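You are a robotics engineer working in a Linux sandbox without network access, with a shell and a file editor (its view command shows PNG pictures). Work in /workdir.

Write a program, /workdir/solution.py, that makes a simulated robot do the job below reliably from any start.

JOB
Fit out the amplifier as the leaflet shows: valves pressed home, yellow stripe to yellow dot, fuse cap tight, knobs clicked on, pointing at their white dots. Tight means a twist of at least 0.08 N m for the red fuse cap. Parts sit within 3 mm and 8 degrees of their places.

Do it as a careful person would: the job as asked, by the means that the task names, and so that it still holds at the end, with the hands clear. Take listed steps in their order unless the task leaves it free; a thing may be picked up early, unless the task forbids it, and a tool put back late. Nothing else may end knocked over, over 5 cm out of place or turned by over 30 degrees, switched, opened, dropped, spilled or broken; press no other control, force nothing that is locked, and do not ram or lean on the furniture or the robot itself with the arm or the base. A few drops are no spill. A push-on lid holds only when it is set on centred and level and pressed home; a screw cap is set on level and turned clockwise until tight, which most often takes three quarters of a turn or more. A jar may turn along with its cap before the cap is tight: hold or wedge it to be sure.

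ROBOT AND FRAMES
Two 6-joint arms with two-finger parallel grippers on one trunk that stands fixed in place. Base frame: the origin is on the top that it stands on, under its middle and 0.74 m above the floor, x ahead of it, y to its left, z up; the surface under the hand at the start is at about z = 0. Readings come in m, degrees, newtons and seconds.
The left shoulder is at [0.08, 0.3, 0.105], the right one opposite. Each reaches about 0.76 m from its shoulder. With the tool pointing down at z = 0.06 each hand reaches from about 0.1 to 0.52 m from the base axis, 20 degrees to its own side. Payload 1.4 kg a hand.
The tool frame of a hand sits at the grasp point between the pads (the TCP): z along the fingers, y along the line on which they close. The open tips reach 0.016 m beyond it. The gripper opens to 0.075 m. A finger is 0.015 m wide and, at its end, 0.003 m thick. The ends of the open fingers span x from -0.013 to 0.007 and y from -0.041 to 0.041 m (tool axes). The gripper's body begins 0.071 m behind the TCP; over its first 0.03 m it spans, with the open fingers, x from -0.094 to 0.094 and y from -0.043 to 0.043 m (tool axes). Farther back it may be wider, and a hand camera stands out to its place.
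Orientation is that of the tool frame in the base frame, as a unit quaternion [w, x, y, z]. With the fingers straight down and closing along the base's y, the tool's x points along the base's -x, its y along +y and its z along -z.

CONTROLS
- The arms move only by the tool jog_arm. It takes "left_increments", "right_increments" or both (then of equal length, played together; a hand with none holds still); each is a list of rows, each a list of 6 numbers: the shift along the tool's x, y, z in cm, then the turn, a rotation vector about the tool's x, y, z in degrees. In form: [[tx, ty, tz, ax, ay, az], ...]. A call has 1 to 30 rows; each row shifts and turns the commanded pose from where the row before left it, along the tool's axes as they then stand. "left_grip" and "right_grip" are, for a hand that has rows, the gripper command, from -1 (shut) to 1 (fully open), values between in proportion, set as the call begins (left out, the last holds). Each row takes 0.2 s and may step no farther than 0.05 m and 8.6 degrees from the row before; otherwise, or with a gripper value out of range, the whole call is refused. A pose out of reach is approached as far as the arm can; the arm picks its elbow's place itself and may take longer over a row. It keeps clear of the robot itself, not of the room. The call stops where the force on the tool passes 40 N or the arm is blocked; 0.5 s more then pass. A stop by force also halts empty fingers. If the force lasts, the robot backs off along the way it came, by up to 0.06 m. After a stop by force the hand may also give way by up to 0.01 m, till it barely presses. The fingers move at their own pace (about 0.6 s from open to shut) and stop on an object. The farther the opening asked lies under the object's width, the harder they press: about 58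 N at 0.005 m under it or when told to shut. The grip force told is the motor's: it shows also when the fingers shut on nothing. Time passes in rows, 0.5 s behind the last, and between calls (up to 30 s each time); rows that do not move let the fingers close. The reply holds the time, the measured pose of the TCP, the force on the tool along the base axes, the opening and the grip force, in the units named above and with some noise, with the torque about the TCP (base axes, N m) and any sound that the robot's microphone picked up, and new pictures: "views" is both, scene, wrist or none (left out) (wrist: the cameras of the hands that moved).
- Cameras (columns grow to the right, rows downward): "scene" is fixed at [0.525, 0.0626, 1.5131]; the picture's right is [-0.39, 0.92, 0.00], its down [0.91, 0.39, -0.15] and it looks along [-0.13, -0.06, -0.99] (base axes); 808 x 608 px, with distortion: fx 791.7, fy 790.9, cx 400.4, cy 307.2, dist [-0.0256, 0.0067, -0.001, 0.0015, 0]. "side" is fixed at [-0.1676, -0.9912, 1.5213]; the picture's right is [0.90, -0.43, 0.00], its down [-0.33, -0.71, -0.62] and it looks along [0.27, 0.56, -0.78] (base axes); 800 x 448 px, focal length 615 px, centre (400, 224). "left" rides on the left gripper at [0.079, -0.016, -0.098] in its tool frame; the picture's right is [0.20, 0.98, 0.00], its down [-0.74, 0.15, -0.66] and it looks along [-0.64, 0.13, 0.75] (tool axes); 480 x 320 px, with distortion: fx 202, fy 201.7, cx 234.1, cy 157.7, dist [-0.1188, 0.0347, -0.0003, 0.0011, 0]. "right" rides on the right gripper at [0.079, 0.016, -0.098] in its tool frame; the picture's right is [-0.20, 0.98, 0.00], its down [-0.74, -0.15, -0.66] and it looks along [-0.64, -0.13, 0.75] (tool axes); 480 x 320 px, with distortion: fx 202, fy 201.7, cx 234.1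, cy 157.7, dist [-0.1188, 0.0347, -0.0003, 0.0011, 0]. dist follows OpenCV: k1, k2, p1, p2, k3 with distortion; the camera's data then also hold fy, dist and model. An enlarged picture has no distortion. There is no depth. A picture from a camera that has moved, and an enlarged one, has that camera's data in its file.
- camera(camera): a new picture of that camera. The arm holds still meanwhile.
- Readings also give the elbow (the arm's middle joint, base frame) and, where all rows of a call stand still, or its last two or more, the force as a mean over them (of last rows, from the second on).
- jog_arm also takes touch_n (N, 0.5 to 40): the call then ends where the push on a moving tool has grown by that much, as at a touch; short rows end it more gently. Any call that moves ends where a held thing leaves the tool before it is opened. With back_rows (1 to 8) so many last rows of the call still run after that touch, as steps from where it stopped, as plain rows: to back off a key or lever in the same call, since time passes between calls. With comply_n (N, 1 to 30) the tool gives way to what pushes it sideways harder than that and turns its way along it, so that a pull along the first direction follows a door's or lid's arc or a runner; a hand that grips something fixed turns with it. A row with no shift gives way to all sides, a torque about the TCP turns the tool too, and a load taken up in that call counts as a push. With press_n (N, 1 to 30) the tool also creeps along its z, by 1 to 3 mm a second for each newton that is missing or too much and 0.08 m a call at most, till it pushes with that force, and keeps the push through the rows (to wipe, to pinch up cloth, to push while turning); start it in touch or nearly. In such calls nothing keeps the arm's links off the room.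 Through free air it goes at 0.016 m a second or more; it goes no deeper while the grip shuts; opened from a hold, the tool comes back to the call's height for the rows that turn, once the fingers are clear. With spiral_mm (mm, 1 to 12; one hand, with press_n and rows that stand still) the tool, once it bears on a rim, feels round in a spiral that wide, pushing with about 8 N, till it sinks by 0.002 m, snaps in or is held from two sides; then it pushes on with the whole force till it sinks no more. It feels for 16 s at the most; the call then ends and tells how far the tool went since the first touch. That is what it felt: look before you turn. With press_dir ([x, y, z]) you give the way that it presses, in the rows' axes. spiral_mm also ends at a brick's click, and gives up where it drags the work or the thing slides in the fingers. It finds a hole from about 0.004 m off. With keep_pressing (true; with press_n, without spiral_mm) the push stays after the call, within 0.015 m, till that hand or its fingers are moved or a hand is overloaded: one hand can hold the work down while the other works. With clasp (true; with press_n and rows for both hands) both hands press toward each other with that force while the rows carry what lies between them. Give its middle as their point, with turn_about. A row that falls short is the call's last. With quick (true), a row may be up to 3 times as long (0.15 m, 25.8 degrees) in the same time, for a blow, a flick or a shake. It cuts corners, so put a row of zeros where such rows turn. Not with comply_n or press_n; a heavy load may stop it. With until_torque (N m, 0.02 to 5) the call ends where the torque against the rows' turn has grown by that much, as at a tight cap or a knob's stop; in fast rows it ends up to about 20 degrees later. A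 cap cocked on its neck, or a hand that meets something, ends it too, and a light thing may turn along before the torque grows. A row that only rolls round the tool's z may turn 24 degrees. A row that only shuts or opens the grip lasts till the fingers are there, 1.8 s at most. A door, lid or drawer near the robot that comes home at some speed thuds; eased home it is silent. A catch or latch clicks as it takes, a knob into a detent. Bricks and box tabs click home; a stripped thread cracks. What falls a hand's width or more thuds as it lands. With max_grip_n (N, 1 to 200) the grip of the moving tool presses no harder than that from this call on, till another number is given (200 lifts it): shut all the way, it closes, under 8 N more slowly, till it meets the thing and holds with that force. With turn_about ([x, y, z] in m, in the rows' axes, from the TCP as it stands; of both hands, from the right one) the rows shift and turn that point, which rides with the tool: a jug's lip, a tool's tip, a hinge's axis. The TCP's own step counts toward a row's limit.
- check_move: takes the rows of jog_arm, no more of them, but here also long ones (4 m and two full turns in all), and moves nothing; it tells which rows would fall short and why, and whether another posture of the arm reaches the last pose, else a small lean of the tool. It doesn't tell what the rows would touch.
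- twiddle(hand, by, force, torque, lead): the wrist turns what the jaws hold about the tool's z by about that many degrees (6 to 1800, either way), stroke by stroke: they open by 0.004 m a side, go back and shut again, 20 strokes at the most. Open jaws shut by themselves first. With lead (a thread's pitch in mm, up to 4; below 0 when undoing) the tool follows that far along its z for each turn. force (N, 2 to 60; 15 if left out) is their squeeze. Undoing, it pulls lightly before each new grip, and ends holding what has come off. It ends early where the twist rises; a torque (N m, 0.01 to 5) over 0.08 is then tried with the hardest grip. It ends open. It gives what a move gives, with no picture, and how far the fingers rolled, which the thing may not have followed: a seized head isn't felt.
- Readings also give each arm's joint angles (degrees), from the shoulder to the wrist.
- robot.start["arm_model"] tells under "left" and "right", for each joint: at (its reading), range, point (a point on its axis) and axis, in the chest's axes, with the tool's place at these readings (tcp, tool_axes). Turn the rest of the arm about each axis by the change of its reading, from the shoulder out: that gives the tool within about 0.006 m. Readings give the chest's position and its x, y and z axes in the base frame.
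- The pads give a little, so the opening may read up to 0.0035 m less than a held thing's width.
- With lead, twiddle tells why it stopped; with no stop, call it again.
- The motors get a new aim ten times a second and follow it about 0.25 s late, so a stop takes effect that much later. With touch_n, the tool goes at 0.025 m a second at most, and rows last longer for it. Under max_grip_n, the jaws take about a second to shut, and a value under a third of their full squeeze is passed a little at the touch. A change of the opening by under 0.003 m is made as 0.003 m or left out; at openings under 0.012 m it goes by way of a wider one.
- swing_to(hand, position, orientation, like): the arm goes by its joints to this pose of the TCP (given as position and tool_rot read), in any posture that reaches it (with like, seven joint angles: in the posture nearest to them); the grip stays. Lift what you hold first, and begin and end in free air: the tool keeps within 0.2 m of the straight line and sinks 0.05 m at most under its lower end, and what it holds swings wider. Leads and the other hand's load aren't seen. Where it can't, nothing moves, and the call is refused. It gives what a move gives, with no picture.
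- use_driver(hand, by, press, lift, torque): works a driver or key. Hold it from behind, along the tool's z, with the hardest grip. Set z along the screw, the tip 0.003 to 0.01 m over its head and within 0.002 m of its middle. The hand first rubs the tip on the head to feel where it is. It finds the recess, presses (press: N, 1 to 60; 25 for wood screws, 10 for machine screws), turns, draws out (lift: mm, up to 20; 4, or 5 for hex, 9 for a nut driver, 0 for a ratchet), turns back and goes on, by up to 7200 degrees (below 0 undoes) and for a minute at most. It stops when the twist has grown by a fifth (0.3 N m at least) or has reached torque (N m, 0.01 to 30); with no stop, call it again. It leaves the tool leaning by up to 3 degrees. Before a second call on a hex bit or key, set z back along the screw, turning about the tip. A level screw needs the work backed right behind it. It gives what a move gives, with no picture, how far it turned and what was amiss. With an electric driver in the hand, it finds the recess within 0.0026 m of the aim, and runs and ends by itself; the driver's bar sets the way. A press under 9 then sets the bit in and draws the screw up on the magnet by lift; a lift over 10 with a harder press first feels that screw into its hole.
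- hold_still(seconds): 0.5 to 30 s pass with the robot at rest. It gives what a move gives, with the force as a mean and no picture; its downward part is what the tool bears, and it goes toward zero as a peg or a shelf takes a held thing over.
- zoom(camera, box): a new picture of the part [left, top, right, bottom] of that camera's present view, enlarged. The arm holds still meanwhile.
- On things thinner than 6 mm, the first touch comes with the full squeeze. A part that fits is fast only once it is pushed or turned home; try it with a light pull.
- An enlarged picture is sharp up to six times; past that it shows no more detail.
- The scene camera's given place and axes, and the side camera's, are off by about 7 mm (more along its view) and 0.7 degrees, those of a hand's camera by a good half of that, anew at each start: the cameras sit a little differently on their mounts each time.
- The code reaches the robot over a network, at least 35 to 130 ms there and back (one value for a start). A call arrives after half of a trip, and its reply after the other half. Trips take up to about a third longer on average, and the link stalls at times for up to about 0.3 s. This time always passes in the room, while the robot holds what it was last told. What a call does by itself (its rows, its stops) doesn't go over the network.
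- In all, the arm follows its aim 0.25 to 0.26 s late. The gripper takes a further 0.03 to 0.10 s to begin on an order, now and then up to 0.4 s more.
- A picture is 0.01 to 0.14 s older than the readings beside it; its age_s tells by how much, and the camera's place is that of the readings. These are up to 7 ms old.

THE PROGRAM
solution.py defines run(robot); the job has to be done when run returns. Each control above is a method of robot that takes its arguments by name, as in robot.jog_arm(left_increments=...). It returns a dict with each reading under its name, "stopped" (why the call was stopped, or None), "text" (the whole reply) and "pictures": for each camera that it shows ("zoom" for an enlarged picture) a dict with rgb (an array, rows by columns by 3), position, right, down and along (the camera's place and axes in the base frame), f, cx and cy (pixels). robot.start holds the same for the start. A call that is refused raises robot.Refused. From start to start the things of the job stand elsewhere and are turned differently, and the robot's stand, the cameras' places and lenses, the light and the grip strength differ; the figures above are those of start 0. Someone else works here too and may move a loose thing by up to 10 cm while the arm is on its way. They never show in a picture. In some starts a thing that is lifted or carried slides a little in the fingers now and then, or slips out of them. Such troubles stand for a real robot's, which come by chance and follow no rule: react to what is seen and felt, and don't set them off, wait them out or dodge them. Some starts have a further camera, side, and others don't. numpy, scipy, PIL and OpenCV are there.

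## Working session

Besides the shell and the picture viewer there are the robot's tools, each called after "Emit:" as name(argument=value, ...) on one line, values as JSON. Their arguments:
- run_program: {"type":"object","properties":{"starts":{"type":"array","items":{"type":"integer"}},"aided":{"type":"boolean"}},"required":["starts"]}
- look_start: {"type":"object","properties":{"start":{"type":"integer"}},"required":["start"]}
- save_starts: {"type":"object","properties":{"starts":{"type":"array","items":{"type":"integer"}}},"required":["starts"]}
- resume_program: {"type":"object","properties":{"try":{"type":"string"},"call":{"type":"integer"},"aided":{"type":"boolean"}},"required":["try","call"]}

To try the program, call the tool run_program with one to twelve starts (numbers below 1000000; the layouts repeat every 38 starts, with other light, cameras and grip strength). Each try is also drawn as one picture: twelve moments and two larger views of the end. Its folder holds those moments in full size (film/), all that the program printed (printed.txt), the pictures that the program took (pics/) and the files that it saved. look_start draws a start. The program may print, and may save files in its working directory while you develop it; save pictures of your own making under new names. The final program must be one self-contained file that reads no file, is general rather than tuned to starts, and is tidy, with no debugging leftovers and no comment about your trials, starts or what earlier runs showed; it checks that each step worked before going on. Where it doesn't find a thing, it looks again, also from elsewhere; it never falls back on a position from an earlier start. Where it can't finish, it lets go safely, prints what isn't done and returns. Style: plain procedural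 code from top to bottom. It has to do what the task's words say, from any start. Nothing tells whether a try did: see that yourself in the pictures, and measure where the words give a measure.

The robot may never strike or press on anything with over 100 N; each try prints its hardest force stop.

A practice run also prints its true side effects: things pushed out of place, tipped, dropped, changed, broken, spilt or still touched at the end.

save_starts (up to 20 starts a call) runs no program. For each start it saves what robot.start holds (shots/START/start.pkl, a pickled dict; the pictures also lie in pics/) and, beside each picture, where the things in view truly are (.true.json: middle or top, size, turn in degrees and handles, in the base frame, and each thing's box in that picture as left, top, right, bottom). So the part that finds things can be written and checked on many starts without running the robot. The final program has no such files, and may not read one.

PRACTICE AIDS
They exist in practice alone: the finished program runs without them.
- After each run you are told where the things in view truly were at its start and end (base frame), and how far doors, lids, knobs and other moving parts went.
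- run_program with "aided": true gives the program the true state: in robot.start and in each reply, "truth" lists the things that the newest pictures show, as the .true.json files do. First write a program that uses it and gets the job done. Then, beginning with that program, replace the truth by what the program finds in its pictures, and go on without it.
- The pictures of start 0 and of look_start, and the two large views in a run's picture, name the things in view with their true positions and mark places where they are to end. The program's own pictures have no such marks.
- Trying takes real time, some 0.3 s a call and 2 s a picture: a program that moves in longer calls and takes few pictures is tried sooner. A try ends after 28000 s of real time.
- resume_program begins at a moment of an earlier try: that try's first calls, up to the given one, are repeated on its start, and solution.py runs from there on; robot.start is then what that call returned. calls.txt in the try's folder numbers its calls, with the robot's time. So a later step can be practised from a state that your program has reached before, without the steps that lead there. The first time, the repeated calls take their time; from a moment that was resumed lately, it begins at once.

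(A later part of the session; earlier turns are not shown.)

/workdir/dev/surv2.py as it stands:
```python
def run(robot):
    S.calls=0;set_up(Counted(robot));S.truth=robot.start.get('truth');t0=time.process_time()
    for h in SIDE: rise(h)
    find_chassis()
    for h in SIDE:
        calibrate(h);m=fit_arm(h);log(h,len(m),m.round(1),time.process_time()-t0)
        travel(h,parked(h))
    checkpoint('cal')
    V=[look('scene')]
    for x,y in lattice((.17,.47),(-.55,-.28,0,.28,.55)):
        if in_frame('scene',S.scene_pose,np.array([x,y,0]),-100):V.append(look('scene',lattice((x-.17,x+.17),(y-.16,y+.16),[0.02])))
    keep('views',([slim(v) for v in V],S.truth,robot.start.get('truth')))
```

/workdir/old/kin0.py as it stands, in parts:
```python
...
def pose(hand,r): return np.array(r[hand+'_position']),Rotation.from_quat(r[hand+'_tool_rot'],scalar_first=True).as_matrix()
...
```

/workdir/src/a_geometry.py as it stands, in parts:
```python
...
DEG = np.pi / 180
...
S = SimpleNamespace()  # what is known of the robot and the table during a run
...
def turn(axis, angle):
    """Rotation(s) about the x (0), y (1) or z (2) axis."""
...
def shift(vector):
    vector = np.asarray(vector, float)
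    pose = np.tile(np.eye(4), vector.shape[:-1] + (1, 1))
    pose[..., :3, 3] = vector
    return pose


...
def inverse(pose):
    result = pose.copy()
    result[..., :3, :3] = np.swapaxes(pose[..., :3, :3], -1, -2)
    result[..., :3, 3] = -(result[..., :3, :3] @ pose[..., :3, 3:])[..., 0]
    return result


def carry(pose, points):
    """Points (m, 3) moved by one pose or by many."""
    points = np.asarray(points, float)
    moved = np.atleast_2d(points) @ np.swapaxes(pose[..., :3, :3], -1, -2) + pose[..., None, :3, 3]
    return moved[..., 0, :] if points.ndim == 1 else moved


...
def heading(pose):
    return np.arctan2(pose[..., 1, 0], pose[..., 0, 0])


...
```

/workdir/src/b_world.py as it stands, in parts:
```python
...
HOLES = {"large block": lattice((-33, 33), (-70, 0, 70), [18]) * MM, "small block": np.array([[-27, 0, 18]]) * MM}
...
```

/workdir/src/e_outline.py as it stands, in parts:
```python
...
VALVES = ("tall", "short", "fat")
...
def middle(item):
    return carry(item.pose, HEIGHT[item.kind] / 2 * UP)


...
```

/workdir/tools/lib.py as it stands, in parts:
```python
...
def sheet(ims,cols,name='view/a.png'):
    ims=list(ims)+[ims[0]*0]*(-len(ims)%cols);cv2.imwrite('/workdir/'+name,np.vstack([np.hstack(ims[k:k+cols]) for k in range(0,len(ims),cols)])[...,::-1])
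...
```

```bash
cd /workdir; cat src/i_handling.py
```

```text
# ---------------------------------------------------------------- taking and leaving parts

def held_pose(hand):
    return tool(hand) @ S.arm[hand].hold


def uphill(hand):
    """The turn about the tool's y axis that brings its z axis nearest to straight up."""
    return np.arctan2(*tool(hand)[2, [0, 2]])


def fit_hold(hand, view):
    """The held part's pose in a picture, and whether it has slid.

    The picture tells little of depth, so the part stays as it was gripped unless it has plainly sunk or swung.
    """
    arm, kind, frame = S.arm[hand], S.arm[hand].held.kind, tool_at(hand, view.joints)

    def fit(upward, drop, pivot, doubts):
        level = turn(1, upward)
        slide = level @ shift(-drop * MM * UP) @ turn(1, pivot * DEG) @ inverse(level)
        start = thing(kind, frame @ slide @ arm.gripped)
        return fit_outline(start, [view], frame @ level, np.repeat([MM, DEG], 3) * doubts, solid_things(arm.held))

    stood = lean(turn(1, -arm.upward) @ arm.gripped) < 20 * DEG
    firm, score = fit(arm.upward, 0, 0, (1.2, 0.7, 0.05, 1, 0.7 if stood else 2, 1))
    options = [(score, firm)]
    hidden = gap(toward_eye(view, corners(arm.held)), 0.0, solid_things(arm.held), -1.0, 0.0) < -MM
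    if hidden.mean() < 0.3 and kind != "fuse":  # a finger's edge may pass for a fuse
        for upward, drop in lattice((arm.upward, uphill(hand)), np.arange(4, 0.3 * HEIGHT[kind] / MM, 7)):
            pose, found = fit(upward, drop, 0, (1, 0.7, 2.5, 1, 1.5, 1))
            far = length((pose - firm)[:3, 3]) > min(4 * MM, HEIGHT[kind] / 7)
            options.append((found / (1.1 if kind in VALVES else 1.2) * (far and found > 0.45), pose))
        for pivot in (0,) if max(found for found, _ in options) > 0.55 else (0, -20, 20, -40, 40):
            pose, found = fit(arm.upward, 0, pivot, (4, 0.7, 4, 1, 9, 1))
            options.append((found / (1.3 if kind in VALVES else 1.55) * (found > 0.45), pose))
    best = np.argmax([found for found, _ in options])
    S.scores = round(score, 2), round(max([found for found, _ in options[1:]] or [0]), 2), best  # dev
    return options[best][1], best > 0


def measure_hold(hand):
    """Look how the part sits in the fingers."""
    arm, item = S.arm[hand], S.arm[hand].held
    if not holds(hand, arm.route.width - 3 * MM):
        raise Setback(f"the {NAMES[item.kind]} has slipped from the fingers")
    item.pose = held_pose(hand)
    view = look(hand, around(corners(item), 0.014))
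    frame, (item.pose, has_slid) = tool_at(hand, view.joints), fit_hold(hand, view)
    log('hold', *S.scores[:2], 'apart %d' % S.scores[2], 'SLID' * bool(has_slid), 'moved', (inverse(frame) @ item.pose - arm.gripped)[:3, 3] * 1000, to_vector(inverse(frame) @ item.pose @ inverse(arm.gripped))[3:] / DEG, 'w %.1f' % (arm.opening * 1000), versus(item, view))  # dev
    if item.kind in MARKED:
        before, known = item.pose, item.kind == "knob" and item.mark == "exact"
        measure_spin(item, view)
        log('  spin', item.mark, item.profile)  # dev
        change = heading(inverse(before) @ item.pose)
        if known and abs(change) < 8 * DEG:  # a pointer shows less well in the hand than on the table
            item.pose = before @ turn(2, 0.35 * change)
    arm.hold = inverse(frame) @ item.pose
    arm.gripped = arm.hold if has_slid else arm.gripped @ turn(2, heading(inverse(arm.gripped) @ arm.hold))


def holds(hand, width):
    """Whether the fingers stand as far apart as something of this width would keep them."""
    return S.arm[hand].opening > max(width - 7 * MM, 2 * MM)


def reach_for(hand, item, grip, opening):
    """Bring the open fingers round a part, after a last look at it."""
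    park(OTHER[hand])
    if opening < S.arm[hand].asked:
        set_jaws(hand, opening)
    S.shunned.append(item.pose @ grip)  # till it has worked
    travel(hand, nearest_joints(hand, backed_off(hand, item.kind, item.pose, grip)))
    set_jaws(hand, opening)
    expected, view = middle(item), close_look(hand, item)
    score = refit(item, [view], 1 * MM, slack(item))
    trial = stand_in(item)
    if score < 0.55 and (wider := settle(trial, [view], 1.5 * MM, slack(item))) > score + 0.08:
        item.pose, score = trial.pose, wider
    log('reach', item.kind, hand, round(score, 2), (middle(item) - expected) * 1000, versus(item, view))  # dev
    if score < 0.3 or length(middle(item) - expected) > 8 * MM:
        raise Setback(f"the {NAMES[item.kind]} is not where it was")
    ready, grasp = backed_off(hand, item.kind, item.pose, grip), item.pose @ grip
    for pose in [ready] + list(between(ready, grasp, 0.02)):
        glide(hand, pose)
        miss = steer(hand, pose, FINGERTIP / 2, 1 * MM)
        if miss > 3 * MM:
            raise Setback(f"something is in the fingers' way, {miss / MM:.0f} mm off")
    S.shunned.pop()


def shut(hand, item, width):
    """Close the fingers on a part and check that they hold it."""
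    arm, opening = S.arm[hand], S.arm[hand].asked
    set_jaws(hand, 0.0, SQUEEZE[item.kind])
    send(hand, [arm.aim] * 2)
    if not holds(hand, width) or arm.opening > width + 4 * MM:
        log('  shut at', arm.opening * 1000)  # dev
        if arm.opening < 2 * MM and not tipped(item.pose):
            refute(item)
        S.shunned.append(tool(hand))
        set_jaws(hand, opening)
        raise Setback(f"the fingers did not close on the {NAMES[item.kind]}")


def pick_up(route):
    hand, item, arm = route.hand, route.item, S.arm[route.hand]
    item.checked = False
    reach_for(hand, item, route.skew @ route.grip, route.opening)
    if item.kind == "fuse" and tipped(item.pose):  # so thin that the fingertips have to touch down beside it
        bias = arm.aim - joints_for(hand, tool(hand))[0]
        send(hand, [bearing(hand, lifted(tool(hand), -3 * MM), FINGERTIP, 1) + bias] * 3, 0.12)
    shut(hand, item, route.width)
    if item.mark == "exact" and lean(item.pose) > 1:  # closing fingers may roll a lying valve
        item.mark = "rough"
    arm.held, arm.hold, item.pose, item.checked = item, inverse(route.grip), item.pose @ route.skew, True
    arm.hold[[0, 2], 3] = (inverse(tool(hand)) @ item.pose)[[0, 2], 3]
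    arm.gripped, arm.upward = arm.hold, uphill(hand)
    arm.refuge, arm.route = lifted(tool(hand), 0.022), route
    glide(hand, arm.refuge)
    measure_hold(hand)


def drag(route):
    """Rest the fingertips on a lying part and draw it over the table."""
    hand, item, arm = route.hand, route.item, S.arm[route.hand]
    item.checked, item.drags = False, item.drags + 1
    reach_for(hand, item, inverse(item.pose) @ lifted(item.pose @ route.grip, 5 * MM), route.opening)
    start, item.mark = item.pose @ route.grip, "unseen"
    bias = arm.aim - joints_for(hand, lifted(start, 5 * MM))[0]
    arm.refuge, lead = None, np.zeros(3)
    for part in [*np.linspace(0, 1, int(length(route.move) / 0.02) + 2), 1, 1]:
        wanted = shift(part * route.move) @ start
        send(hand, [bearing(hand, shift(lead - 2 * MM * UP) @ wanted, FINGERTIP, 5) + bias] * 2, 0.12)
        behind = carry(wanted, FINGERTIP) - carry(tool(hand), FINGERTIP)
        log('  dragging', round(part, 2), behind * 1000, S.reply[hand + '_force'])  # dev
        if behind[2] > 8 * MM:  # the fingertips have slid off
            break
        lead = lead + 0.7 * behind * [1, 1, 0]
        lead = unit(lead) * min(length(lead), 0.025)
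    log('  dragged', route.move * 1000, (tool(hand) - start)[:3, 3] * 1000, S.reply[hand + '_force'])  # dev
    item.pose = shift((tool(hand) - start)[:3, 3] * [1, 1, 0]) @ item.pose
    relax(hand)
    set_jaws(hand, route.opening + 6 * MM)
    glide(hand, lifted(tool(hand), 0.012))
    S.shunned.append(start)  # in case that the part has not come along


def hover(hand, pose):
    """Bring the held part to a pose, and note how far the joints' aim has to lead them for that."""
    arm, target = S.arm[hand], pose @ inverse(S.arm[hand].hold)
    glide(hand, target)
    steer(hand, target, arm.hold[:3, 3])
    arm.bias = arm.aim - joints_for(hand, target)[0]


def aim_for(hand, pose, force=0.0):
    """The joint aim with which the held part, held up at a pose, presses down with a force."""
    arm = S.arm[hand]
    return bearing(hand, pose @ inverse(arm.hold), arm.hold[:3, 3], force) + arm.bias


def offset(hand, pose):
    return (held_pose(hand) - pose)[:3, 3]


def tap(hand, pose, depth, force, first=()):
    """Lower the held part from just over a pose to some depth under it, adding a light force."""
    steps = ((4 * MM, 0), (4 * MM, 0), (-depth / 2, 0), (-depth, force), (-depth, force))
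    send(hand, [*first] + [aim_for(hand, lifted(pose, height), push) for height, push in steps], 0.12)


def feel_height(hand, goal, ledge):
    """Touch down beside the way in to learn how low the held part truly hangs.

    The picture of the hold leaves its depth in doubt, so most of a small error lies along the line of sight.
    A large one means that the part has sunk in the fingers.
    """
    arm = S.arm[hand]
    beside = shift(-(11 if arm.held.kind == "cap" else 8) * MM * S.chassis.pose[:3, 1]) @ lifted(goal, ledge)
    hover(hand, lifted(beside, 6 * MM))
    for lower in (0.0, 4 * MM, 8 * MM):
        tap(hand, lifted(beside, -lower), 3 * MM, 4)
        error = offset(hand, beside)[2] + 0.5 * MM
        log('  felt', offset(hand, beside) * 1000, S.reply[hand + '_force'])  # dev
        if error > -4 * MM - lower:
            break
    else:
        raise Setback(f"the {NAMES[arm.held.kind]} does not touch down")
    ray, small = unit(held_pose(hand)[:3, 3] - camera_pose(hand)[:3, 3]), abs(error) < 4 * MM
    change = -error * np.r_[small * ray[:2] * ray[2] / (ray[2] ** 2 + 0.3), 1]
    log('  change', change * 1000, round(ray[2], 2))  # dev
    send(hand, [aim_for(hand, lifted(beside, error + 5 * MM))] * 3, 0.12)
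    arm.gripped = arm.hold = shift(change @ tool(hand)[:3, :3]) @ (arm.hold if small else arm.gripped)
    arm.upward = uphill(hand)
    if not small:
        measure_hold(hand)


def seek(hand, goal, ledge, play):
    """Tap round about, at the likeliest place first, till the held part sinks past a ledge.

    Returns the goal, moved sideways to where the part went in.  A part with much `play` is lowered deep but
    without force, as force makes the arm give way sideways where nothing holds it.
    """
    depth, force = (3 * MM, 4) if play < 2 * MM else (7.5 * MM, 0)
    hover(hand, lifted(goal, ledge + 4 * MM))
    places = lattice(*[np.arange(-14, 15) * play / 3] * 2, [0])
    odds = (1 + (0.6 * length(places) / play) ** 2) ** -2.5
    near = np.exp(-(length(places[:, None] - places) / play) ** 4)
    drift, aims = np.zeros(3), []
    for _ in range(20):
        target = places[(near @ odds).argmax()]
        tap(hand, shift(target - drift) @ lifted(goal, ledge), depth, force, aims)
        reached = offset(hand, goal) * [1, 1, 0]
        log('  tap', round(ledge * 1000), target[:2] * 1000, offset(hand, goal) * 1000, S.reply[hand + '_force'])  # dev
        if 1.5 * MM < ledge - offset(hand, goal)[2] <= 3 * MM:  # half way in, held back by friction
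            sink(hand, shift(reached) @ goal, ledge - depth - MM, 2 * force or 2)
        if ledge - offset(hand, goal)[2] > 3 * MM:
            return shift(reached if force else target) @ goal
        drift += 0.4 * (reached - target)
        odds *= 1 - 0.8 * np.exp(-(length(places - reached) / play) ** 4)
        aims = [aim_for(hand, shift(reached) @ lifted(goal, ledge + 5 * MM))]
    send(hand, aims, 0.12)
    raise Setback(f"the {NAMES[S.arm[hand].held.kind]} does not go in")


def sink(hand, goal, height, force):
    """Press the held part lightly toward a height over its goal; returns the height that it gets to."""
    send(hand, [aim_for(hand, lifted(goal, height), force)] * 2, 0.12)
    log('  sink', round(height * 1000), force, offset(hand, goal) * 1000, S.reply[hand + '_force'], S.reply.get('heard', ''))  # dev
    return offset(hand, goal)[2]


def relax(hand):
    send(hand, [S.arm[hand].joints] * 2, 0.3)


def can_turn(hand, pose):
    """Whether the arm has room to turn the held part to this pose."""
    arm = S.arm[hand]
    joints, room = joints_for(hand, pose @ inverse(arm.hold))
    return (room > DEG and abs(joints[4]) < 84 * DEG
            and clearance(hand, joints[None], finger_balls(arm.opening), obstacles(hand))[0] > 0)


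def find_key(hand, goal):
    """Turn a valve to and fro till the key of its spigot drops into the slot; returns the goal as then turned."""
    for angle in (0, 8, -8, -16, 16, 24, -24, -32, 32):
        tried = goal @ turn(2, angle * DEG)
        if (not angle or can_turn(hand, tried)) and sink(hand, tried, 5 * MM, 9) < 6.8 * MM:
            return tried
    S.arm[hand].held.mark = "unseen"
    raise Setback("the valve's key does not find its slot")


def centre_key(hand, goal):
    """Turn a valve lightly within its key's play; if the slot stops it early, returns the goal in the slot's middle."""
    angles = [angle for angle in (11, -11, 18, -18, 25, -25) if can_turn(hand, goal @ turn(2, angle * DEG))]
    for angle in angles[:2] if angles[:2] == [11, -11] else angles:
        tried, way = goal @ turn(2, angle * DEG), np.sign(angle)
        sink(hand, tried, 5 * MM, 3)
        lag = way * heading(inverse(held_pose(hand)) @ tried)
        log('  key', angle, lag / DEG, S.reply[hand + '_torque'][2])  # dev
        if lag > 1.7 * DEG:
            middle_of_slot = tried @ turn(2, -way * (lag + KEY_PLAY))
            return middle_of_slot if can_turn(hand, middle_of_slot) else goal
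    return goal


def press_home(hand, goal):
    """Give a valve or a knob a firm push, harder if need be, till it snaps home."""
    free = sink(hand, goal, 5 * MM * (S.arm[hand].held.kind in VALVES), 9)
    for force in (20, 25, 30, 35):
        light, firm = (aim_for(hand, lifted(goal, offset(hand, goal)[2]), push) for push in (9, force))
        with suppress(Setback):  # the robot may end a hard push by itself
            send(hand, [light, firm, firm, firm, light])
        relax(hand)
        log('  relaxed', force, S.clicked, offset(hand, goal) * 1000, to_vector(inverse(goal) @ held_pose(hand))[3:] / DEG)  # dev
        if S.clicked or offset(hand, goal)[2] < free - 3 * MM:
            return
    raise Setback(f"the {NAMES[S.arm[hand].held.kind]} does not snap home")


def let_go(hand, opening, pose):
    """Open the fingers and draw them off the part, which stays at a pose."""
    arm, item = S.arm[hand], S.arm[hand].held
    relax(hand)
    set_jaws(hand, opening)
    arm.refuge = backed_off(hand, item.kind, held_pose(hand), inverse(arm.hold))
    arm.held, item.pose = None, pose
    glide(hand, arm.refuge)


def carry_over(hand, pose, height):
    """Take the held part to some height over a pose; returns whether it is then still held as was thought."""
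    arm = S.arm[hand]
    log('put', arm.held.kind, pose[:3, 3] * 1000, 'lean', round(lean(pose) / DEG), 'tilt', round(180 - lean(arm.hold) / DEG))  # dev
    travel(hand, nearest_joints(hand, lifted(pose, height) @ inverse(arm.hold)))
    before = arm.hold
    measure_hold(hand)
    change = to_vector(arm.hold @ inverse(before))
    return length(change[:3]) < 5 * MM and length(change[3:]) < 6 * DEG


def set_aside(hand, pose, opening, regardless):
    """Leave the held part in a hole of a block or on the table; if `regardless`, even where it stops short."""
    item, block = S.arm[hand].held, in_block(S.arm[hand].held.kind, pose)
    if block:
        trial, view = stand_in(block), look(hand)
        score = refit(trial, [view], 1.5 * MM)
        log('  block', round(score, 2), round(colour_match(trial, [view]), 2), (trial.pose @ inverse(block.pose) @ pose - pose)[:3, 3] * 1000, versus(trial, view))  # dev
        if score < 0.18 and colour_match(block, [view]) < 0.25:
            raise Setback(f"the {block.kind} is not where it was")
        if score > 0.4:
            pose, block.pose = trial.pose @ inverse(block.pose) @ pose, trial.pose
        pose = seek(hand, pose, 13.5 * MM, 3 * MM)
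    else:
        hover(hand, lifted(pose, 5 * MM))
    if sink(hand, pose, 0.0, 2.5) > 11 * MM and not regardless:
        raise Setback(f"the {NAMES[item.kind]} does not go down")
    item.checked = item.kind in VALVES and item.mark == "exact" and lean(pose) < 1 and not regardless
    let_go(hand, opening, shift(offset(hand, pose) * [1, 1, 0]) @ pose)
    if item.kind in BORES:
        way, tilt = np.arctan2(*pose[1::-1, 2]), round(lean(pose) / (90 * DEG)) * 90 * DEG
        item.pose, item.mark = shift(middle(item) * [1, 1, 0]) @ turn(2, way) @ resting(item.kind, tilt), "unseen"


def insert(hand, seat, opening):
    """Fit the held part into its seat, let go, and check that it is there."""
    item, goal = S.arm[hand].held, seat
    ledges, S.clicked = np.array(LEDGES[item.kind]) * MM, False
    if item.kind not in ("can", "fuse"):
        feel_height(hand, seat, ledges[0])
    if item.kind in ("cap", "can"):  # it passes the fuse or the glass with room to spare
        hover(hand, lifted(seat, ledges[0] + 4 * MM))
        ledges = ledges[1:]
    for ledge in ledges:
        goal = seek(hand, goal, ledge, (2 if item.kind == "can" else 1.5) * MM)
    if item.kind in VALVES:
        goal = centre_key(hand, find_key(hand, goal))
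    elif all(sink(hand, goal, -3 * MM, force) > 0.55 * ledges[-1] for force in (0, 3)):
        raise Setback(f"the {NAMES[item.kind]} does not go down")
    if item.kind in MARKED:
        press_home(hand, goal)
    seat, item.home = lifted(seat, -4 * MM * (item.kind == "fuse")), True
    let_go(hand, opening, seat)
    view = close_look(hand, item)
    score = refit(item, [view], (1.2 if item.kind in VALVES else 0.7) * MM, 2 * MM)
    if item.kind == "knob":
        measure_spin(item, view)
    error = to_vector(inverse(seat) @ item.pose)
    log('seated', round(score, 2), error * np.repeat([1000, 1 / DEG], 3), item.kind == 'knob' and item.profile, versus(item, view))  # dev
    if score < 0.4 or abs(error[2]) > 3 * MM or abs(error[5]) > 5 * DEG:
        item.pose = seat
        score = inspect(item, 2 * MM)
        error = to_vector(inverse(seat) @ item.pose)
        log('  again', error * np.repeat([1000, 1 / DEG], 3))  # dev
    allowed = (8 if S.clicked else 4) * MM  # a snap tells the depth better than a picture does
    if score < 0.25 or abs(error[2]) > allowed or (item.kind == "knob" and abs(error[5]) > 6 * DEG):
        item.home = item.checked = False
        raise Setback(f"the {NAMES[item.kind]} is not in its seat")
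    item.pose = seat


def put_down(route):
    """Leave the held part in its seat if this grip allows, else where a better grip can be had."""
    route.tries += 1
    pose, seated = choose_place(route)
    if route.direct and not seated:
        S.shunned.append(route.seat @ route.grip)
        route.direct = False
    S.shunned.append(pose @ inverse(S.arm[route.hand].hold))
    if not carry_over(route.hand, pose, (LEDGES[route.item.kind][0] + 7 if seated else 20) * MM):
        log('  hold changed')  # dev
        route.tries -= 0.75  # the place is chosen anew
    elif seated:
        insert(route.hand, pose, route.width + 8 * MM)
    else:
        set_aside(route.hand, pose, route.width + 8 * MM, route.tries > 3)
    S.shunned.pop()


def stroke_for(cap):
    """The hand and the longest run of grips through which it can turn the cap clockwise."""
    grips, width, _ = grip_families("cap")[0]
    lowest_place, strokes = lifted(cap.pose, HOLDER_TOP - 7 * MM - THREAD - cap.pose[2, 3]), []
    for hand in SIDE:
        costs = grip_costs(hand, cap, lowest_place, grips, THREAD, width + 9 * MM)
        for tilt, first in np.ndindex(grips.shape[1], STEPS):
            azimuths = (first - np.arange(16)) % STEPS
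            along = costs[azimuths, tilt]
            for count in range(3, np.isfinite(np.cumsum(along)).sum() + 1):
                merit = np.log(count - 1.5) - 0.3 * along[:count].max() - 2 * grips[0, tilt, 2, 2]
                strokes.append((merit, hand, grips[azimuths[:count], tilt]))
    if not strokes:
        raise Setback("there is no room to turn the fuse cap")
    return max(strokes, key=lambda stroke: stroke[0])[1:]


def twist(hand, poses):
    """Turn the gripped cap through these tool poses; returns how far the hand lags and which torque it meets."""
    try:
        send(hand, [bearing(hand, pose, FINGERTIP / 2, 2) for pose in [*poses, poses[-1]]], 0.7)
    except Setback:
        return np.array([np.pi, 0.0])
    log('  lag', round(to_vector(tool(hand) @ inverse(poses[-1]))[5] / DEG, 2), S.reply[hand + '_torque'], S.reply[hand + '_grasp_force'])  # dev
    return np.array([to_vector(tool(hand) @ inverse(poses[-1]))[5], S.reply[hand + "_torque"][2]])


def screw_on(cap):
    """Turn the cap, stroke by stroke, till it has stood against the fingers' twist in three grips running."""
    hand, grips = stroke_for(cap)
    width, seat = GRIPS["cap"][0][2] * MM, S.chassis.pose @ shift(HOLDER - 7 * MM * UP)
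    reach_for(hand, cap, grips[0], width + 9 * MM)
    log('stroke', hand, 10 * (len(grips) - 1), 'tilt', np.arccos(-grips[0, 2, 2]) / DEG)  # dev
    place, turned, stands, readings = cap.pose, 0, 0, [np.zeros(2)] * 3
    while stands < 3 and turned < 1800:
        poses = lifted(place, seat[2, 3] - place[2, 3] - min((turned + 60) / 360 * LEAD, THREAD)) @ grips
        steer(hand, poses[0], FINGERTIP / 2, 1 * MM)
        shut(hand, cap, width)
        for steps in np.array_split(np.arange(1, len(grips)), (len(grips) + 2) // 4):
            readings.append(twist(hand, poses[steps]))
            stands = (stands + 1) * (readings[-1] - np.percentile(readings, 35, 0) > [1 * DEG, 0.13]).any()
            turned += 10 * len(steps)
            if stands:
                break
        log('  turned', turned, stands)  # dev
        set_jaws(hand, width + 9 * MM)
        send(hand, joints_for(hand, poses[[*range(steps[-1], 0, -2), 0, 0]])[0], 0.8)
    glide(hand, backed_off(hand, "cap", place, grips[0]))
    cap.pose, view = lifted(place, seat[2, 3] - place[2, 3] - THREAD), close_look(hand, cap)
    refit(cap, [view], 0.7 * MM, 2 * MM)
    log('screwed', (cap.pose - seat)[:3, 3] * 1000, versus(cap, view))  # dev
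    if stands < 3 or cap.pose[2, 3] > seat[2, 3] - THREAD / 2:
        raise Setback("the fuse cap is not tight")
    S.tight = True
```

```bash
cd /workdir; cut -c1-220 runs/050_start29/log.txt | head -50; echo; cut -c1-220 runs/050_start14/log.txt | head -50; ls runs/050_start29 runs/050_start14 | head -80; cat dev/harness.py; cat tools/lib.py tools/surv.py tools/t_block.py
```

```text
[36]   resync left [ 0.3 -0.1  1.2 -1.3 -0.2  0.4] [ 0.  -0.2  0.2 -0.3 -0.   0. ]
[39]   resync right [-0.3 -0.6  2.  -1.1  0.4  0.1] [-0.1 -0.4  0.3 -0.2  0.3  0.1]
[46]   resync right [-0.   0.7 -0.8  0.5  0.4 -0.5] [-0.1  0.5 -0.5  0.5  0.4 -0.7]
[85] RSS 243 before scan
[85] scan scene ca64 kn77 kn70 kn68 ta67 ca51 sh64 fa63 ca62 fu62 ta63 ta47 ta47 missing ['large block', 'short']
[94] inspect tall 4 [(0.57)] 0.57 exact ((1.0), (0.4), 0)  | err [ 0.7 -0.1  1.1] lean 92/92
[96]   resync left [-0.7 -0.6  0.   0.1  0.1 -1.3] [-0.3 -0.3  0.1 -0.1  0.  -0.8]
[99] inspect tall 2 [(0.2)] 0.29 unseen ((0.18), (0.17), 103)  | err [ 18.5  -4.1 -10.5] lean 34/0
[103] inspect tall 2 [(0.27)] 0.33 unseen ((0.48), (0.68), -77)  | err [-15.5 -21.6 -44. ] lean 91/0
[105]   resync left [ 0.5 -0.9  1.7 -0.7 -0.   0.5] [ 0.2 -0.4 -0.1  0.2 -0.   0.1]
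[108] inspect fat 2 [(0.58)] 0.58 exact ((1.0), (0.5), 77)  | err [-0.4  1.2  1.3] lean 98/98
[113] inspect knob 1 [(0.66)] 0.66 exact ((1.15), (0.47), -134)  | err [-2.8  1.3  0. ] lean 0/0 spin 0
[115] inspect knob 1 [(0.58)] 0.58 exact ((1.27), (0.46), 55)  | err [-1.7 -0.   0. ] lean 0/0 spin -0
[119] inspect short 2 [(0.65)] 0.65 unseen ((0.03), (-0.03), -68)  | err [-1.6  0.9 -0.1] lean 96/96
[123] inspect tall 2 [(0.25)] 0.26 unseen ((0.0), (-0.5), 0)  | err [ -30.9 -412.4   11.2] lean 91/0
[127]   resync left [-0.2  0.5 -1.4  0.9  0.1 -0.2] [-0.1  0.1  0.  -0.1  0.  -0.1]
[128] inspect knob 1 [(0.66)] 0.66 exact ((1.37), (0.47), -137)  | err [-4.1  0.2 -0. ] lean 0/0 spin 0
[131] inspect can 1 [(0.64)] 0.64 unseen 0  | err [-0.3  0.5 -0.5] lean 0/0
[135]   resync left [ 0.2  0.5 -0.8  0.5 -0.3  0.2] [ 0.1  0.3 -0.2  0.1 -0.3  0.1]
[136] inspect cap 1 [(0.77)] 0.77 unseen 0  | err [-2.5 -0.6  0. ] lean 0/0
[140] inspect fuse 1 [(0.5)] 0.58 unseen 0  | err [-2.   0.3 -0. ] lean 0/0
[142]   resync right [-0.   0.3 -1.   0.8 -0.1  0. ] [-0.   0.1 -0.2  0.2 -0.1  0. ]
[145] inspect can 1 [(0.57)] 0.57 unseen 0  | err [-3.5 -0.4 -0.5] lean 0/0
[147]   resync left [ 0.9  0.3 -0.6  0.6 -0.3  0.9] [ 0.   0.2 -0.4  0.4  0.   0. ]
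[163] scan scene ta49 ta46 ta44 missing ['large block', 'short']
[170] inspect tall 3 [(0.31)] 0.31 exact ((0.54), (0.45), 150)  | err [ 10.5 308.2  -0.3] lean 88/92
[174] inspect tall 2 [(0.3)] 0.29 unseen ((0.3), (0.69), -102)  | err [  4.6 -24.5 -42.7] lean 89/0
[178] inspect tall 2 [(0.14)] 0.14 unseen ((0.07), (0.19), 113)  | err [ 12.8  13.  -43.9] lean 69/0
[185] scan left  missing ['large block', 'tall', 'short']
[195] scan left  missing ['large block', 'tall', 'short']
[212] scan right  missing ['large block', 'tall', 'short']
[214]   resync right [ 0.9  0.3  0.5 -0.4 -0.5  0.9] [-0.   0.3  0.1 -0.1 -0.1  0. ]
[221] scan left ta47 ta42 missing ['large block', 'tall', 'short']
[225]   resync left [-0.3  0.1  0.1  0.5  0.4 -0.9] [-0.3  0.1  0.1  0.5  0.4 -0.9]
[228] inspect tall 3 [(0.33)] 0.34 unseen ((0.03), (0.12), -81)  | err [-30.8  -1.1 -30.2] lean 88/0
[234] inspect tall 3 [(0.36)] 0.36 unseen ((0.02), (0.81), -108)  | err [ 23.8 -12.  -38.1] lean 86/0
[246] scan left sh45 ta43 ta41 missing ['large block', 'tall']
[250] inspect short 2 [(0.3)] 0.29 unseen ((0.25), (0.97), 122)  | err [  2.1  11.8 -23.1] lean 92/0
[252]   resync left [-0.1  0.7 -1.1  0.3  0.4 -0.4] [-0.1  0.2 -0.2  0.2  0.2 -0.2]
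[259] inspect tall 3 [(0.34)] 0.34 unseen ((0.0), (-0.57), 0)  | err [-209.4  -36.7  -22. ] lean 22/0
[263]   resync left [ 0.2  0.7 -1.   0.8 -0.2  0.3] [ 0.1  0.3 -0.3  0.2 -0.1  0.1]
[266] inspect tall 2 [(0.08)] 0.09 unseen ((0.0), (-0.89), 0)  | err [226.4 -92.4 -39.7] lean 95/0
[268]   resync left [-0.9  0.2  0.2 -0.4  0.2 -0.9] [-0.2  0.1 -0.  -0.1  0.1 -0.4]
[275] scan right ta46 missing ['large block', 'tall', 'short']
[279] inspect tall 2 [(0.24)] 0.25 unseen ((0.0), (-0.97), 0)  | err [  48.3 -926.7  -40.4] lean 90/0
[281]   resync right [-0.4  0.8 -1.9  1.4  0.6 -0.8] [-0.1  0.5 -0.4  0.3  0.4 -0.4]
[294] scan right ta52 ta42 missing ['large block', 'tall', 'short']
[300] inspect tall 2 [(0.32)] 0.32 exact ((1.0), (0.68), 75)  | err [  7.5 183.1  -2. ] lean 87/92
[304]   resync left [-0.2  0.9 -0.6  0.  -0.4 -0.1] [-0.2 -0.  -0.2 -0.1 -0.2 -0.1]
[307] inspect tall 3 [(0.53)] 0.53 exact ((0.0), (0.01), 44)  | err [-3.5 -1.1  1.6] lean 6/0 spin -1

[13]   resync left [ 0.2 -0.2  0.3  0.3 -0.   0.9] [ 0.  -0.   0.   0.2  0.1  0.5]
[84] RSS 253 before scan
[84] scan scene ca63 ca59 ca74 ta71 fu70 fa66 kn63 ta58 ta56 sh55 sh79 ta67 missing ['knob']
[88] inspect tall 2 [(0.67)] 0.67 exact ((1.0), (0.44), 80)  | err [-2.   1.2  0. ] lean 92/92
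[92] inspect tall 2 [(0.63)] 0.63 exact ((1.0), (0.57), 81)  | err [-3.6  0.4  0.1] lean 92/92
[96] inspect tall 2 [(0.26)] 0.26 unseen ((0.01), (0.88), -159)  | err [ -3.1  17.8 -22.8] lean 92/0
[100]   resync left [-0.5  0.1  0.3  0.2  0.5 -0.9] [-0.2  0.   0.2 -0.   0.2 -0.1]
[101] inspect short 2 [(0.22)] 0.25 unseen ((0.25), (0.61), 79)  | err [ -5.3   8.9 -14.4] lean 79/0
[107] inspect tall 3 [(0.41)] 0.44 unseen ((0.29), (0.09), 104)  | err [ -4.   22.9 -31.2] lean 87/0
[111] inspect fat 2 [(0.55)] 0.55 exact ((0.86), (0.36), 61)  | err [-3.4 -0.4 -0.9] lean 98/98
[114] inspect can 1 [(0.63)] 0.63 unseen 0  | err [-1.1  1.4 -0.5] lean 0/0
[116] inspect short 1 [(0.31), (0.69), (0.31)] 0.69 exact ((1.0), (0.81), -90)  | err [-0.1  1.  -0.5] lean 0/0 spin 1
[120] inspect knob 1 [(0.56)] 0.56 exact ((1.49), (0.46), 99)  | err [-0.2 -3.  -0. ] lean 0/0 spin -0
[124] inspect cap 1 [(0.72)] 0.72 unseen 0  | err [-0.7  1.2 -0. ] lean 0/0
[126] inspect fuse 1 [(0.64)] 0.64 unseen 0  | err [-0.1  0.1 -0. ] lean 0/0
[128] inspect can 1 [(0.64)] 0.64 unseen 0  | err [ 0.5 -0.8 -0.5] lean 0/0
[145] scan scene kn57 sh50 ta48 missing ['knob']
[150] inspect tall 2 [(0.24)] 0.25 unseen ((0.35), (0.38), -140)  | err [ 45.7 138.6  -4.9] lean 81/92
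[154] inspect short 2 [(0.28)] 0.31 unseen ((0.25), (0.91), -117)  | err [  4.8 -11.  -14.2] lean 89/0
[157]   resync right [ 1.1 -0.3  0.3  0.3 -0.5  1.1] [ 0.3 -0.2  0.3  0.1 -0.3  0.2]
[158] inspect knob 1 [(0.76)] 0.76 exact ((1.44), (0.54), 42)  | err [-1.4 -1.6 -0. ] lean 0/0 spin 0
[168] scan right ta31 sh39 missing ['knob']
[173] inspect short 2 [(0.19), (0.19), (0.18)] 0.21 unseen ((0.01), (0.21), -141)  | err [130.   59.5  -0.5] lean 0/0 spin -150
[180] inspect short 3 [(0.25)] 0.25 unseen ((0.01), (0.75), -138)  | err [-14.4  22.8  -7.7] lean 92/0
[183]   resync left [ 0.2  0.5 -1.   0.5 -0.1  0.1] [ 0.1 -0.1  0.  -0.  -0.  -0.1]
[195] scan left sh57 ta46 missing ['knob']
[197] inspect short 1 [(0.33), (0.66), (0.33)] 0.66 exact ((1.0), (0.38), 92)  | err [-2.5 -0.4 -0.5] lean 0/0 spin 2
[201] inspect tall 2 [(0.17)] 0.19 unseen ((0.0), (0.75), 82)  | err [27.5 -1.8 -7.3] lean 24/0
[204]   resync right [ 0.3 -1.   1.6 -1.   0.   0.4] [ 0.1 -0.7  0.5 -0.6 -0.   0.2]
[212] scan right ta44 missing ['knob']
[216] inspect tall 2 [(0.25)] 0.26 unseen ((0.0), (-0.96), 0)  | err [ 167.8 -385.2  -46.6] lean 85/0
[218]   resync right [ 0.2 -0.8  0.9 -0.3 -0.2  0. ] [ 0.3 -0.2  0.   0.  -0.2 -0.1]
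[231] scan right ta43 missing ['knob']
[235] inspect tall 2 [(0.09)] 0.11 unseen ((0.0), (-0.5), 0)  | err [ 133.1 -669.1  -40.1] lean 82/0
[238]   resync left [-0.6 -0.5  0.7 -1.1 -0.2 -1.3] [-0.1 -0.   0.1 -0.1 -0.3 -0.2]
[251] scan left  missing ['tall', 'knob']
[259] scan right ta49 missing ['knob']
[263] inspect tall 2 [(0.18)] 0.24 unseen ((0.0), (-0.94), 0)  | err [  73.4 -906.8  -40. ] lean 91/0
[273] scan left ta50 missing ['knob']
[276]   resync right [-0.2  1.  -0.9  0.   0.4 -0.1] [-0.2  0.3 -0.1 -0.   0.3 -0.1]
[279] inspect tall 2 [(0.16)] 0.17 unseen ((0.0), (-0.87), 0)  | err [ 257.2 -868.9  -42. ] lean 95/0
[282]   resync left [-0.4 -0.3  0.2 -0.6 -0.3 -1. ] [-0.2 -0.1  0.1 -0.1 -0.3 -0.1]
[292] scan left ta49 missing ['knob']
[298]   resync right [ 0.  -0.7  0.9 -0.6 -0.1  0.1] [ 0.1 -0.4  0.4 -0.5 -0.1  0.1]
[301] inspect tall 3 [(0.36)] 0.37 unseen ((0.0), (0.41), 0)  | err [-218.6  -68.6   31.9] lean 14/92
[317] scan left ta59 missing ['knob']
[327] inspect tall 4 [(0.39)] 0.40 unseen ((0.01), (0.43), -18)  | err [-213.5  -49.1   23.7] lean 19/92
[332] scan left  missing ['knob']
[334]   resync left [-0.1 -0.9  0.9 -0.1  0.1 -0.2] [ 0.  -0.2  0.2 -0.1  0.  -0.1]
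[336] scan right  missing ['knob']
runs/050_start14:
calls.txt
ck_432.pkl
ck_443.pkl
ck_451.pkl
ck_470.pkl
ck_479.pkl
ck_496.pkl
ck_523.pkl
ck_533.pkl
ck_540.pkl
ck_559.pkl
ck_569.pkl
ck_585.pkl
ck_607.pkl
ck_608.pkl
ck_67.pkl
film
film.png
insp_101.pkl
insp_107.pkl
insp_150.pkl
insp_154.pkl
insp_173.pkl
insp_180.pkl
insp_201.pkl
insp_216.pkl
insp_235.pkl
insp_263.pkl
insp_279.pkl
insp_301.pkl
insp_327.pkl
insp_96.pkl
log.txt
pics
printed.txt
scan_168.pkl
scan_195.pkl
scan_212.pkl
scan_231.pkl
scan_251.pkl
scan_259.pkl
scan_273.pkl
scan_292.pkl
scan_317.pkl
scan_332.pkl
scan_336.pkl
scan_341.pkl
scan_347.pkl
scan_352.pkl
scan_357.pkl
scan_367.pkl
scan_375.pkl
scan_379.pkl
scan_389.pkl
scan_393.pkl
scan_399.pkl
scan_407.pkl
scan_410.pkl
scan_412.pkl
scan_415.pkl
scan_420.pkl
scan_424.pkl
scan_429.pkl
scan_432.pkl
scan_84.pkl
solution.py
v

runs/050_start29:
calls.txt
ck_1157.pkl
ck_1171.pkl
ck_1199.pkl
ck_1240.pkl
ck_1254.pkl
ck_1302.pkl
ck_1327.pkl
ck_1353.pkl
ck_1363.pkl


# ======== development harness (not in the final program)
import pickle, time, traceback, os, glob, re
np.set_printoptions(precision=1, suppress=True, linewidth=200)
LOG = open('log.txt', 'w')
PEAK = [200]
def log(*a):
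    rss = __import__('resource').getrusage(0).ru_maxrss >> 10
    if rss > PEAK[0] + 40: PEAK[0] = rss; print('[%d] RSS %d before %s' % (getattr(S, 'calls', 0), rss, a[0]), file=LOG)
    print(re.sub(r'np\.float\d+|np\.', '', ' '.join(['[%d]' % getattr(S, 'calls', 0)] + [('%.2f' % x if isinstance(x, (float, np.floating)) else str(x)) for x in a])), file=LOG, flush=True)
WALL = {}; LIMIT = 3000
class Counted:
    def __init__(self, robot):
        self.robot, self.start, self.Refused = robot, robot.start, robot.Refused
    def __getattr__(self, name):
        def call(**k):
            S.calls += 1
            if S.reply['t'] > LIMIT if hasattr(S, 'reply') else 0: raise RuntimeError('time limit')
            t0 = time.time(); r = getattr(self.robot, name)(**k)
            w = WALL.setdefault(name, [0, 0]); w[0] += 1; w[1] += time.time() - t0
            if r.get('truth'):
                S.truth = r['truth']
                for t in S.truth:
                    if 'chassis' in t['name']: S.true_chassis = t
            if r.get('stopped') or r.get('heard') not in (None, 'snap'): log('  !!', name, r.get('stopped'), r.get('heard'))
            return r
        return call
def checkpoint(name):
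    pickle.dump({k: v for k, v in vars(S).items() if k != 'robot'}, open(f'ck_{S.calls}.pkl', 'wb'))
def restore(robot, path):
    vars(S).update(pickle.load(open('/workdir/' + path, 'rb')))
    S.robot = Counted(robot); S.strayed = getattr(S, "strayed", set())
TRUE_NAME = {'tall':'tall v','fat':'fat v','short':'short v','can':'screen','knob':'knob','cap':'fuse cap','large block':'large','small block':'small','fuse':'cartr'}
def snap(it, view):
    w = SimpleNamespace(**vars(view)); w.rgb = view.rgb.astype(np.uint8); w.colours = {}
    os.makedirs('v', exist_ok=True)
    pickle.dump((w, it.kind, it.pose, [(o.kind, o.pose) for o in solid_things(it) if length(o.pose[:3, 3] - it.pose[:3, 3]) > .008 or o.kind != it.kind], getattr(S, 'truth', None)), open('v/%d.pkl' % S.calls, 'wb'))
def versus(it, view=None):
    if view: snap(it, view)
    if not getattr(S, 'truth', None) or not hasattr(S, 'true_chassis'): return ''
    c = S.true_chassis; F = S.chassis.pose @ inverse(shift([*c['centre'][:2], 0]) @ turn(2, c['yaw'] * DEG))
    mine = carry(it.pose, [0, 0, (HEIGHT[it.kind] - .013 * (it.kind in VALVES)) / 2])
    T = [t for t in S.truth if TRUE_NAME[it.kind] in t['name']]
    if not T: return '| no truth'
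    t = min(T, key=lambda t: length(carry(F, np.array(t['centre'])) - mine))
    s = '| err %s lean %.0f/%.0f' % ((mine - carry(F, np.array(t['centre']))) * 1000, lean(it.pose) / DEG, t['tilt'])
    if it.kind in MARKED and lean(it.pose) < .2: s += ' spin %.0f' % (wrap(heading(it.pose) - heading(F) - (t['yaw'] + (90 if it.kind == 'knob' else -90)) * DEG) / DEG)
    return s
def keep(name, o):
    pickle.dump(o, open(name + '.pkl', 'wb'))
PATIENCE = 4
def work(kinds=PARTS):
    try:
        for kind, seat in seats():
            if kind in kinds:
                fit_part(kind, S.chassis.pose @ seat)
    except Setback as e: print('GAVE UP', e); log('GAVE UP', e)
    for hand in SIDE: withdraw(hand)
def begin(robot):
    S.calls = 0; set_up(Counted(robot)); S.truth = robot.start.get('truth')
    for t in S.truth or []:
        if 'chassis' in t['name']: S.true_chassis = t
def guarded(f):
    t0 = time.process_time()
    try: f()
    except Exception:
        log(traceback.format_exc()); print(traceback.format_exc()[-300:])
    checkpoint('end'); log('END t', S.reply['t'], 'cpu', time.process_time() - t0, 'rss', __import__('resource').getrusage(0).ru_maxrss >> 10, {k: (n, round(w)) for k, (n, w) in WALL.items()})
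def keep_views(name, views, item=None):
    if views:
        keep('%s_%d' % (name, S.calls), ([SimpleNamespace(**(vars(v) | {'colours': {}})) for v in views], item, S.things, getattr(S, 'truth', None), getattr(S, 'true_chassis', None)))
# offline access to the program's modules
import glob,pickle,sys,os,time
for f in sorted(glob.glob('/workdir/src/[a-z]_*.py')): exec(compile(open(f).read(),f,'exec'))
np.set_printoptions(precision=2,suppress=True,linewidth=170)
def fake(start): set_up(SimpleNamespace(start=start))
def drawn(view,items,others=(),size=None,crop=None):
    im=view.rgb.astype(np.uint8);K=2;im=cv2.resize(im,None,fx=K,fy=K,interpolation=cv2.INTER_CUBIC)
    for it in items:
        P=edge_profiles(view,it,2*MM,others)[0]
        for u in (project(view,P) if len(P) else []): cv2.circle(im,tuple(np.rint((u+.5)*K-.5).astype(int)),1,(0,255,0),-1)
    if crop is not None:
        u=project(view,middle(items[0]));w=int(crop*view.f/length(middle(items[0])-view.pose[:3,3])*K);im=cv2.getRectSubPix(im,(w,w),tuple(map(float,u*K)))
    return im if size is None else cv2.resize(im,size,interpolation=cv2.INTER_AREA)
def sheet(ims,cols,name='view/a.png'):
    ims=list(ims)+[ims[0]*0]*(-len(ims)%cols);cv2.imwrite('/workdir/'+name,np.vstack([np.hstack(ims[k:k+cols]) for k in range(0,len(ims),cols)])[...,::-1])
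def log(*a): print(*a)
def versus(it,view=None): return ''
def checkpoint(n): pass
def keep_views(*a): pass
# load a survey made after calibration (dev/surv2.py); the truth is moved into the program's frame
def survey_data(i):
    d=glob.glob(f'/workdir/runs/024_start{i}/views.pkl')[-1][:-9]
    vars(S).update(pickle.load(open(d+'ck_cal.pkl','rb')));V,t1,t0=pickle.load(open(d+'views.pkl','rb'))
    T=[];S.ghosts=[];S.shunned=[];S.clicked=False
    for t in t0+t1:
        if not any(t['name']==u['name'] and length(np.subtract(t['centre'],u['centre']))<.01 for u in T):T.append(dict(t))
    c=[t for t in T if 'chassis' in t['name']][0];F=S.chassis.pose@inverse(shift([*c['centre'][:2],0])@turn(2,c['yaw']*DEG))
    for t in T:t['centre']=carry(F,np.array(t['centre']));t['yaw']+=heading(F)/DEG
    for v in V:v.rgb=v.rgb.astype(np.uint8);v.colours={};v.robot=robot_balls(v)
    return T,V
NAME={'tall':'tall v','fat':'fat v','short':'short v','can':'screen','knob':'knob','cap':'fuse cap','large block':'large','small block':'small','fuse':'cartr'}
def centre(it): return carry(it.pose,[0,0,(HEIGHT[it.kind]-.013*(it.kind in VALVES))/2])

def run_survey(run):
    """scene views of the first survey of a full run"""
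    import json,re
    d=f'/workdir/runs/{run}/';c=min(int(re.findall(r'\d+',f)[-1]) for f in glob.glob(d+'ck_*.pkl'))
    vars(S).update(pickle.load(open(d+f'ck_{c}.pkl','rb')));V=[]
    for f in sorted(glob.glob(d+'pics/*_zoom.json'),key=lambda f:int(re.findall(r'\d+',f)[-1]))[8:]:
        P=json.load(open(f));scene=np.allclose(P['position'],S.lens['scene']['position'],atol=1e-3)
        if V and not scene: break
        if scene and (V or abs(P['f']-S.lens['scene']['f'])<30): P['rgb']=cv2.imread(f[:-4]+'png')[...,::-1];V.append(as_view('scene',P))
    return V
def offline_closer(views,item):
    ok=[v for v in views[1:] if (np.abs(project(v,around(corners(item),8*MM))/v.size-.5)<.5).all()]
    return ok[0] if ok else max(views[1:],key=lambda v:-np.abs(project(v,middle(item))/v.size-.5).max())
# block finding on all saved scans: prints scores of the true and the flipped small block
exec(open('/workdir/tools/lib.py').read());exec(open('/workdir/tools/surv.py').read());import re
def scans(pattern):
    for d in sorted(glob.glob('/workdir/runs/'+pattern)):
        cks=sorted(glob.glob(d+'/ck_*.pkl'),key=lambda f:int(re.findall(r'\d+',f)[-1]))
        if len(cks)<2: continue
        later=pickle.load(open(cks[1],'rb'))
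        for f in sorted(glob.glob(d+'/scan_*.pkl'),key=lambda f:int(re.findall(r'\d+',f)[-1])):
            if int(re.findall(r'\d+',f)[-1])>int(re.findall(r'\d+',cks[1])[-1]): break
            vars(S).update(pickle.load(open(cks[0],'rb')));V=pickle.load(open(f,'rb'))[0]
            yield f[14:],V,later['things']
if __name__=='__main__':
  for name,V,things in scans('04[2345]_*'):
    true=[t for t in things if t.kind=='small block']
    if not true: continue
    b=true[0]
    if in_sight(V[0],corners(b)).mean()<.9: continue
    v=offline_closer(V,b) if len(V)>1 else V[0]
    if not in_sight(v,corners(b)).all(): v=V[0]
    hole=HOLES[b.kind]+np.vstack([rings(r,[0]) for r in (3,6,8.5)]);out=[]
    for p in (b.pose,b.pose@turn(2,np.pi)):
        t=thing(b.kind,p);s=refit(t,[v],3*MM);top=np.log(sample(v,carry(t.pose,probes(b.kind,p)[0][1]))+12)
        out+=[s,share(v,'wood',carry(t.pose,hole)),np.nanmean(np.minimum(length(np.log(sample(v,carry(t.pose,hole))+12)-np.nanmedian(top,0)),1))]
    print(name,v.camera,np.array(out))
```

```bash
cd /workdir; export OMP_NUM_THREADS=1 OPENBLAS_NUM_THREADS=1; cat > tools/t_scan.py <<'E'
# replay saved scans: python3 tools/t_scan.py RUN CALL
exec(open('/workdir/tools/lib.py').read());exec(open('/workdir/tools/surv.py').read());import re
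def num(f): return int(re.findall(r'\d+',f)[-1])
def load_scan(run,call):
    d=f'/workdir/runs/{run}/';cks=sorted(glob.glob(d+'ck_*.pkl'),key=num)
    vars(S).update(pickle.load(open(cks[0],'rb')));S.ghosts=[];S.strayed=set()
    V,_,things,truth,c=pickle.load(open(d+f'scan_{call}.pkl','rb'))
    T=[]
    if truth and c:
        F=S.chassis.pose@inverse(shift([*c['centre'][:2],0])@turn(2,c['yaw']*DEG))
        for t in truth: t=dict(t);t['centre']=carry(F,np.array(t['centre']));t['yaw']+=heading(F)/DEG;T.append(t)
    return V,things,T
if __name__=='__main__':
    ims=[]
    for run,call in (('050_start29',85),('050_start14',84)):
        V,things,T=load_scan(run,call)
        print(run,len(V),[(t.kind,np.round(middle(t),3),round(getattr(t,'score',0),2)) for t in things if t.kind in HOLES or t.kind in VALVES])
        print([(t['name'],np.round(t['centre'],3),round(t['yaw']),t.get('tilt')) for t in T])
        ims.append(V[0].rgb.astype(np.uint8))
    sheet(ims,2)
E
python3 tools/t_scan.py
```

```text
050_start29 15 [('small block', array([ 0.41, -0.24,  0.01]), np.float64(0.76)), ('tall', array([0.37, 0.39, 0.01]), np.float64(0.67)), ('short', array([ 0.33, -0.16,  0.02]), np.float64(0.64)), ('fat', array([0.64, 0.19, 0.02]), np.float64(0.64)), ('tall', array([0.38, 0.34, 0.05]), np.float64(0.64)), ('tall', array([ 0.34, -0.15,  0.07]), np.float64(0.48)), ('tall', array([0.35, 0.23, 0.02]), np.float64(0.47))]
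[('amplifier chassis', array([0.4 , 0.03, 0.05]), -86, 0), ('screening can', array([ 0.2 , -0.34,  0.04]), -79, 0), ('screening can', array([ 0.49, -0.23,  0.04]), 10, 0), ('cartridge fuse', array([ 0.41, -0.27,  0.02]), -97, 0), ('tall valve', array([0.3 , 0.32, 0.06]), -91, 0), ('tall valve', array([0.37, 0.26, 0.06]), -91, 0), ('tall valve', array([0.37, 0.32, 0.06]), -91, 0), ('tall valve', array([0.36, 0.39, 0.01]), 73, 92), ('fat valve', array([0.63, 0.19, 0.02]), 41, 98), ('short valve', array([0.3 , 0.26, 0.04]), -91, 0), ('short valve', array([ 0.34, -0.16,  0.02]), -59, 96), ('red fuse cap', array([ 0.2 , -0.26,  0.01]), -128, 0), ('cream knob', array([ 0.23, -0.13,  0.01]), -35, 0), ('cream knob', array([ 0.07, -0.05,  0.01]), 136, 0), ('cream knob', array([ 0.2 , -0.21,  0.01]), 133, 0), ('brass thumb nut', array([0.23, 0.71, 0.01]), -91, 0)]
050_start14 17 [('large block', array([0.36, 0.2 , 0.01]), np.float64(0.58)), ('small block', array([ 0.42, -0.34,  0.01]), np.float64(0.55)), ('tall', array([0.47, 0.31, 0.01]), np.float64(0.71)), ('fat', array([0.59, 0.12, 0.02]), np.float64(0.66)), ('tall', array([0.35, 0.19, 0.03]), np.float64(0.59)), ('tall', array([0.34, 0.26, 0.03]), np.float64(0.56)), ('short', array([0.28, 0.17, 0.04]), np.float64(0.56)), ('short', array([ 0.42, -0.32,  0.05]), np.float64(0.79)), ('tall', array([0.3 , 0.34, 0.01]), np.float64(0.68))]
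[('amplifier chassis', array([ 0.38, -0.06,  0.05]), -87, 0), ('screening can', array([ 0.49, -0.29,  0.04]), -20, 0), ('screening can', array([ 0.29, -0.42,  0.04]), 62, 0), ('cartridge fuse', array([ 0.42, -0.37,  0.02]), -86, 0), ('tall valve', array([0.3 , 0.33, 0.01]), 126, 92), ('tall valve', array([0.36, 0.16, 0.06]), -90, 0), ('tall valve', array([0.36, 0.23, 0.06]), -90, 0), ('tall valve', array([0.48, 0.31, 0.01]), -94, 92), ('fat valve', array([0.59, 0.11, 0.02]), 150, 98), ('short valve', array([0.29, 0.16, 0.04]), -90, 0), ('short valve', array([ 0.42, -0.32,  0.04]), -86, 0), ('red fuse cap', array([ 0.35, -0.34,  0.01]), -59, 0), ('cream knob', array([ 0.14, -0.24,  0.01]), -160, 0), ('cream knob', array([ 0.22, -0.19,  0.01]), -49, 0), ('cream knob', array([ 0.21, -0.33,  0.01]), 9, 0), ('brass thumb nut', array([0.21, 0.61, 0.01]), -90, 0)]
```

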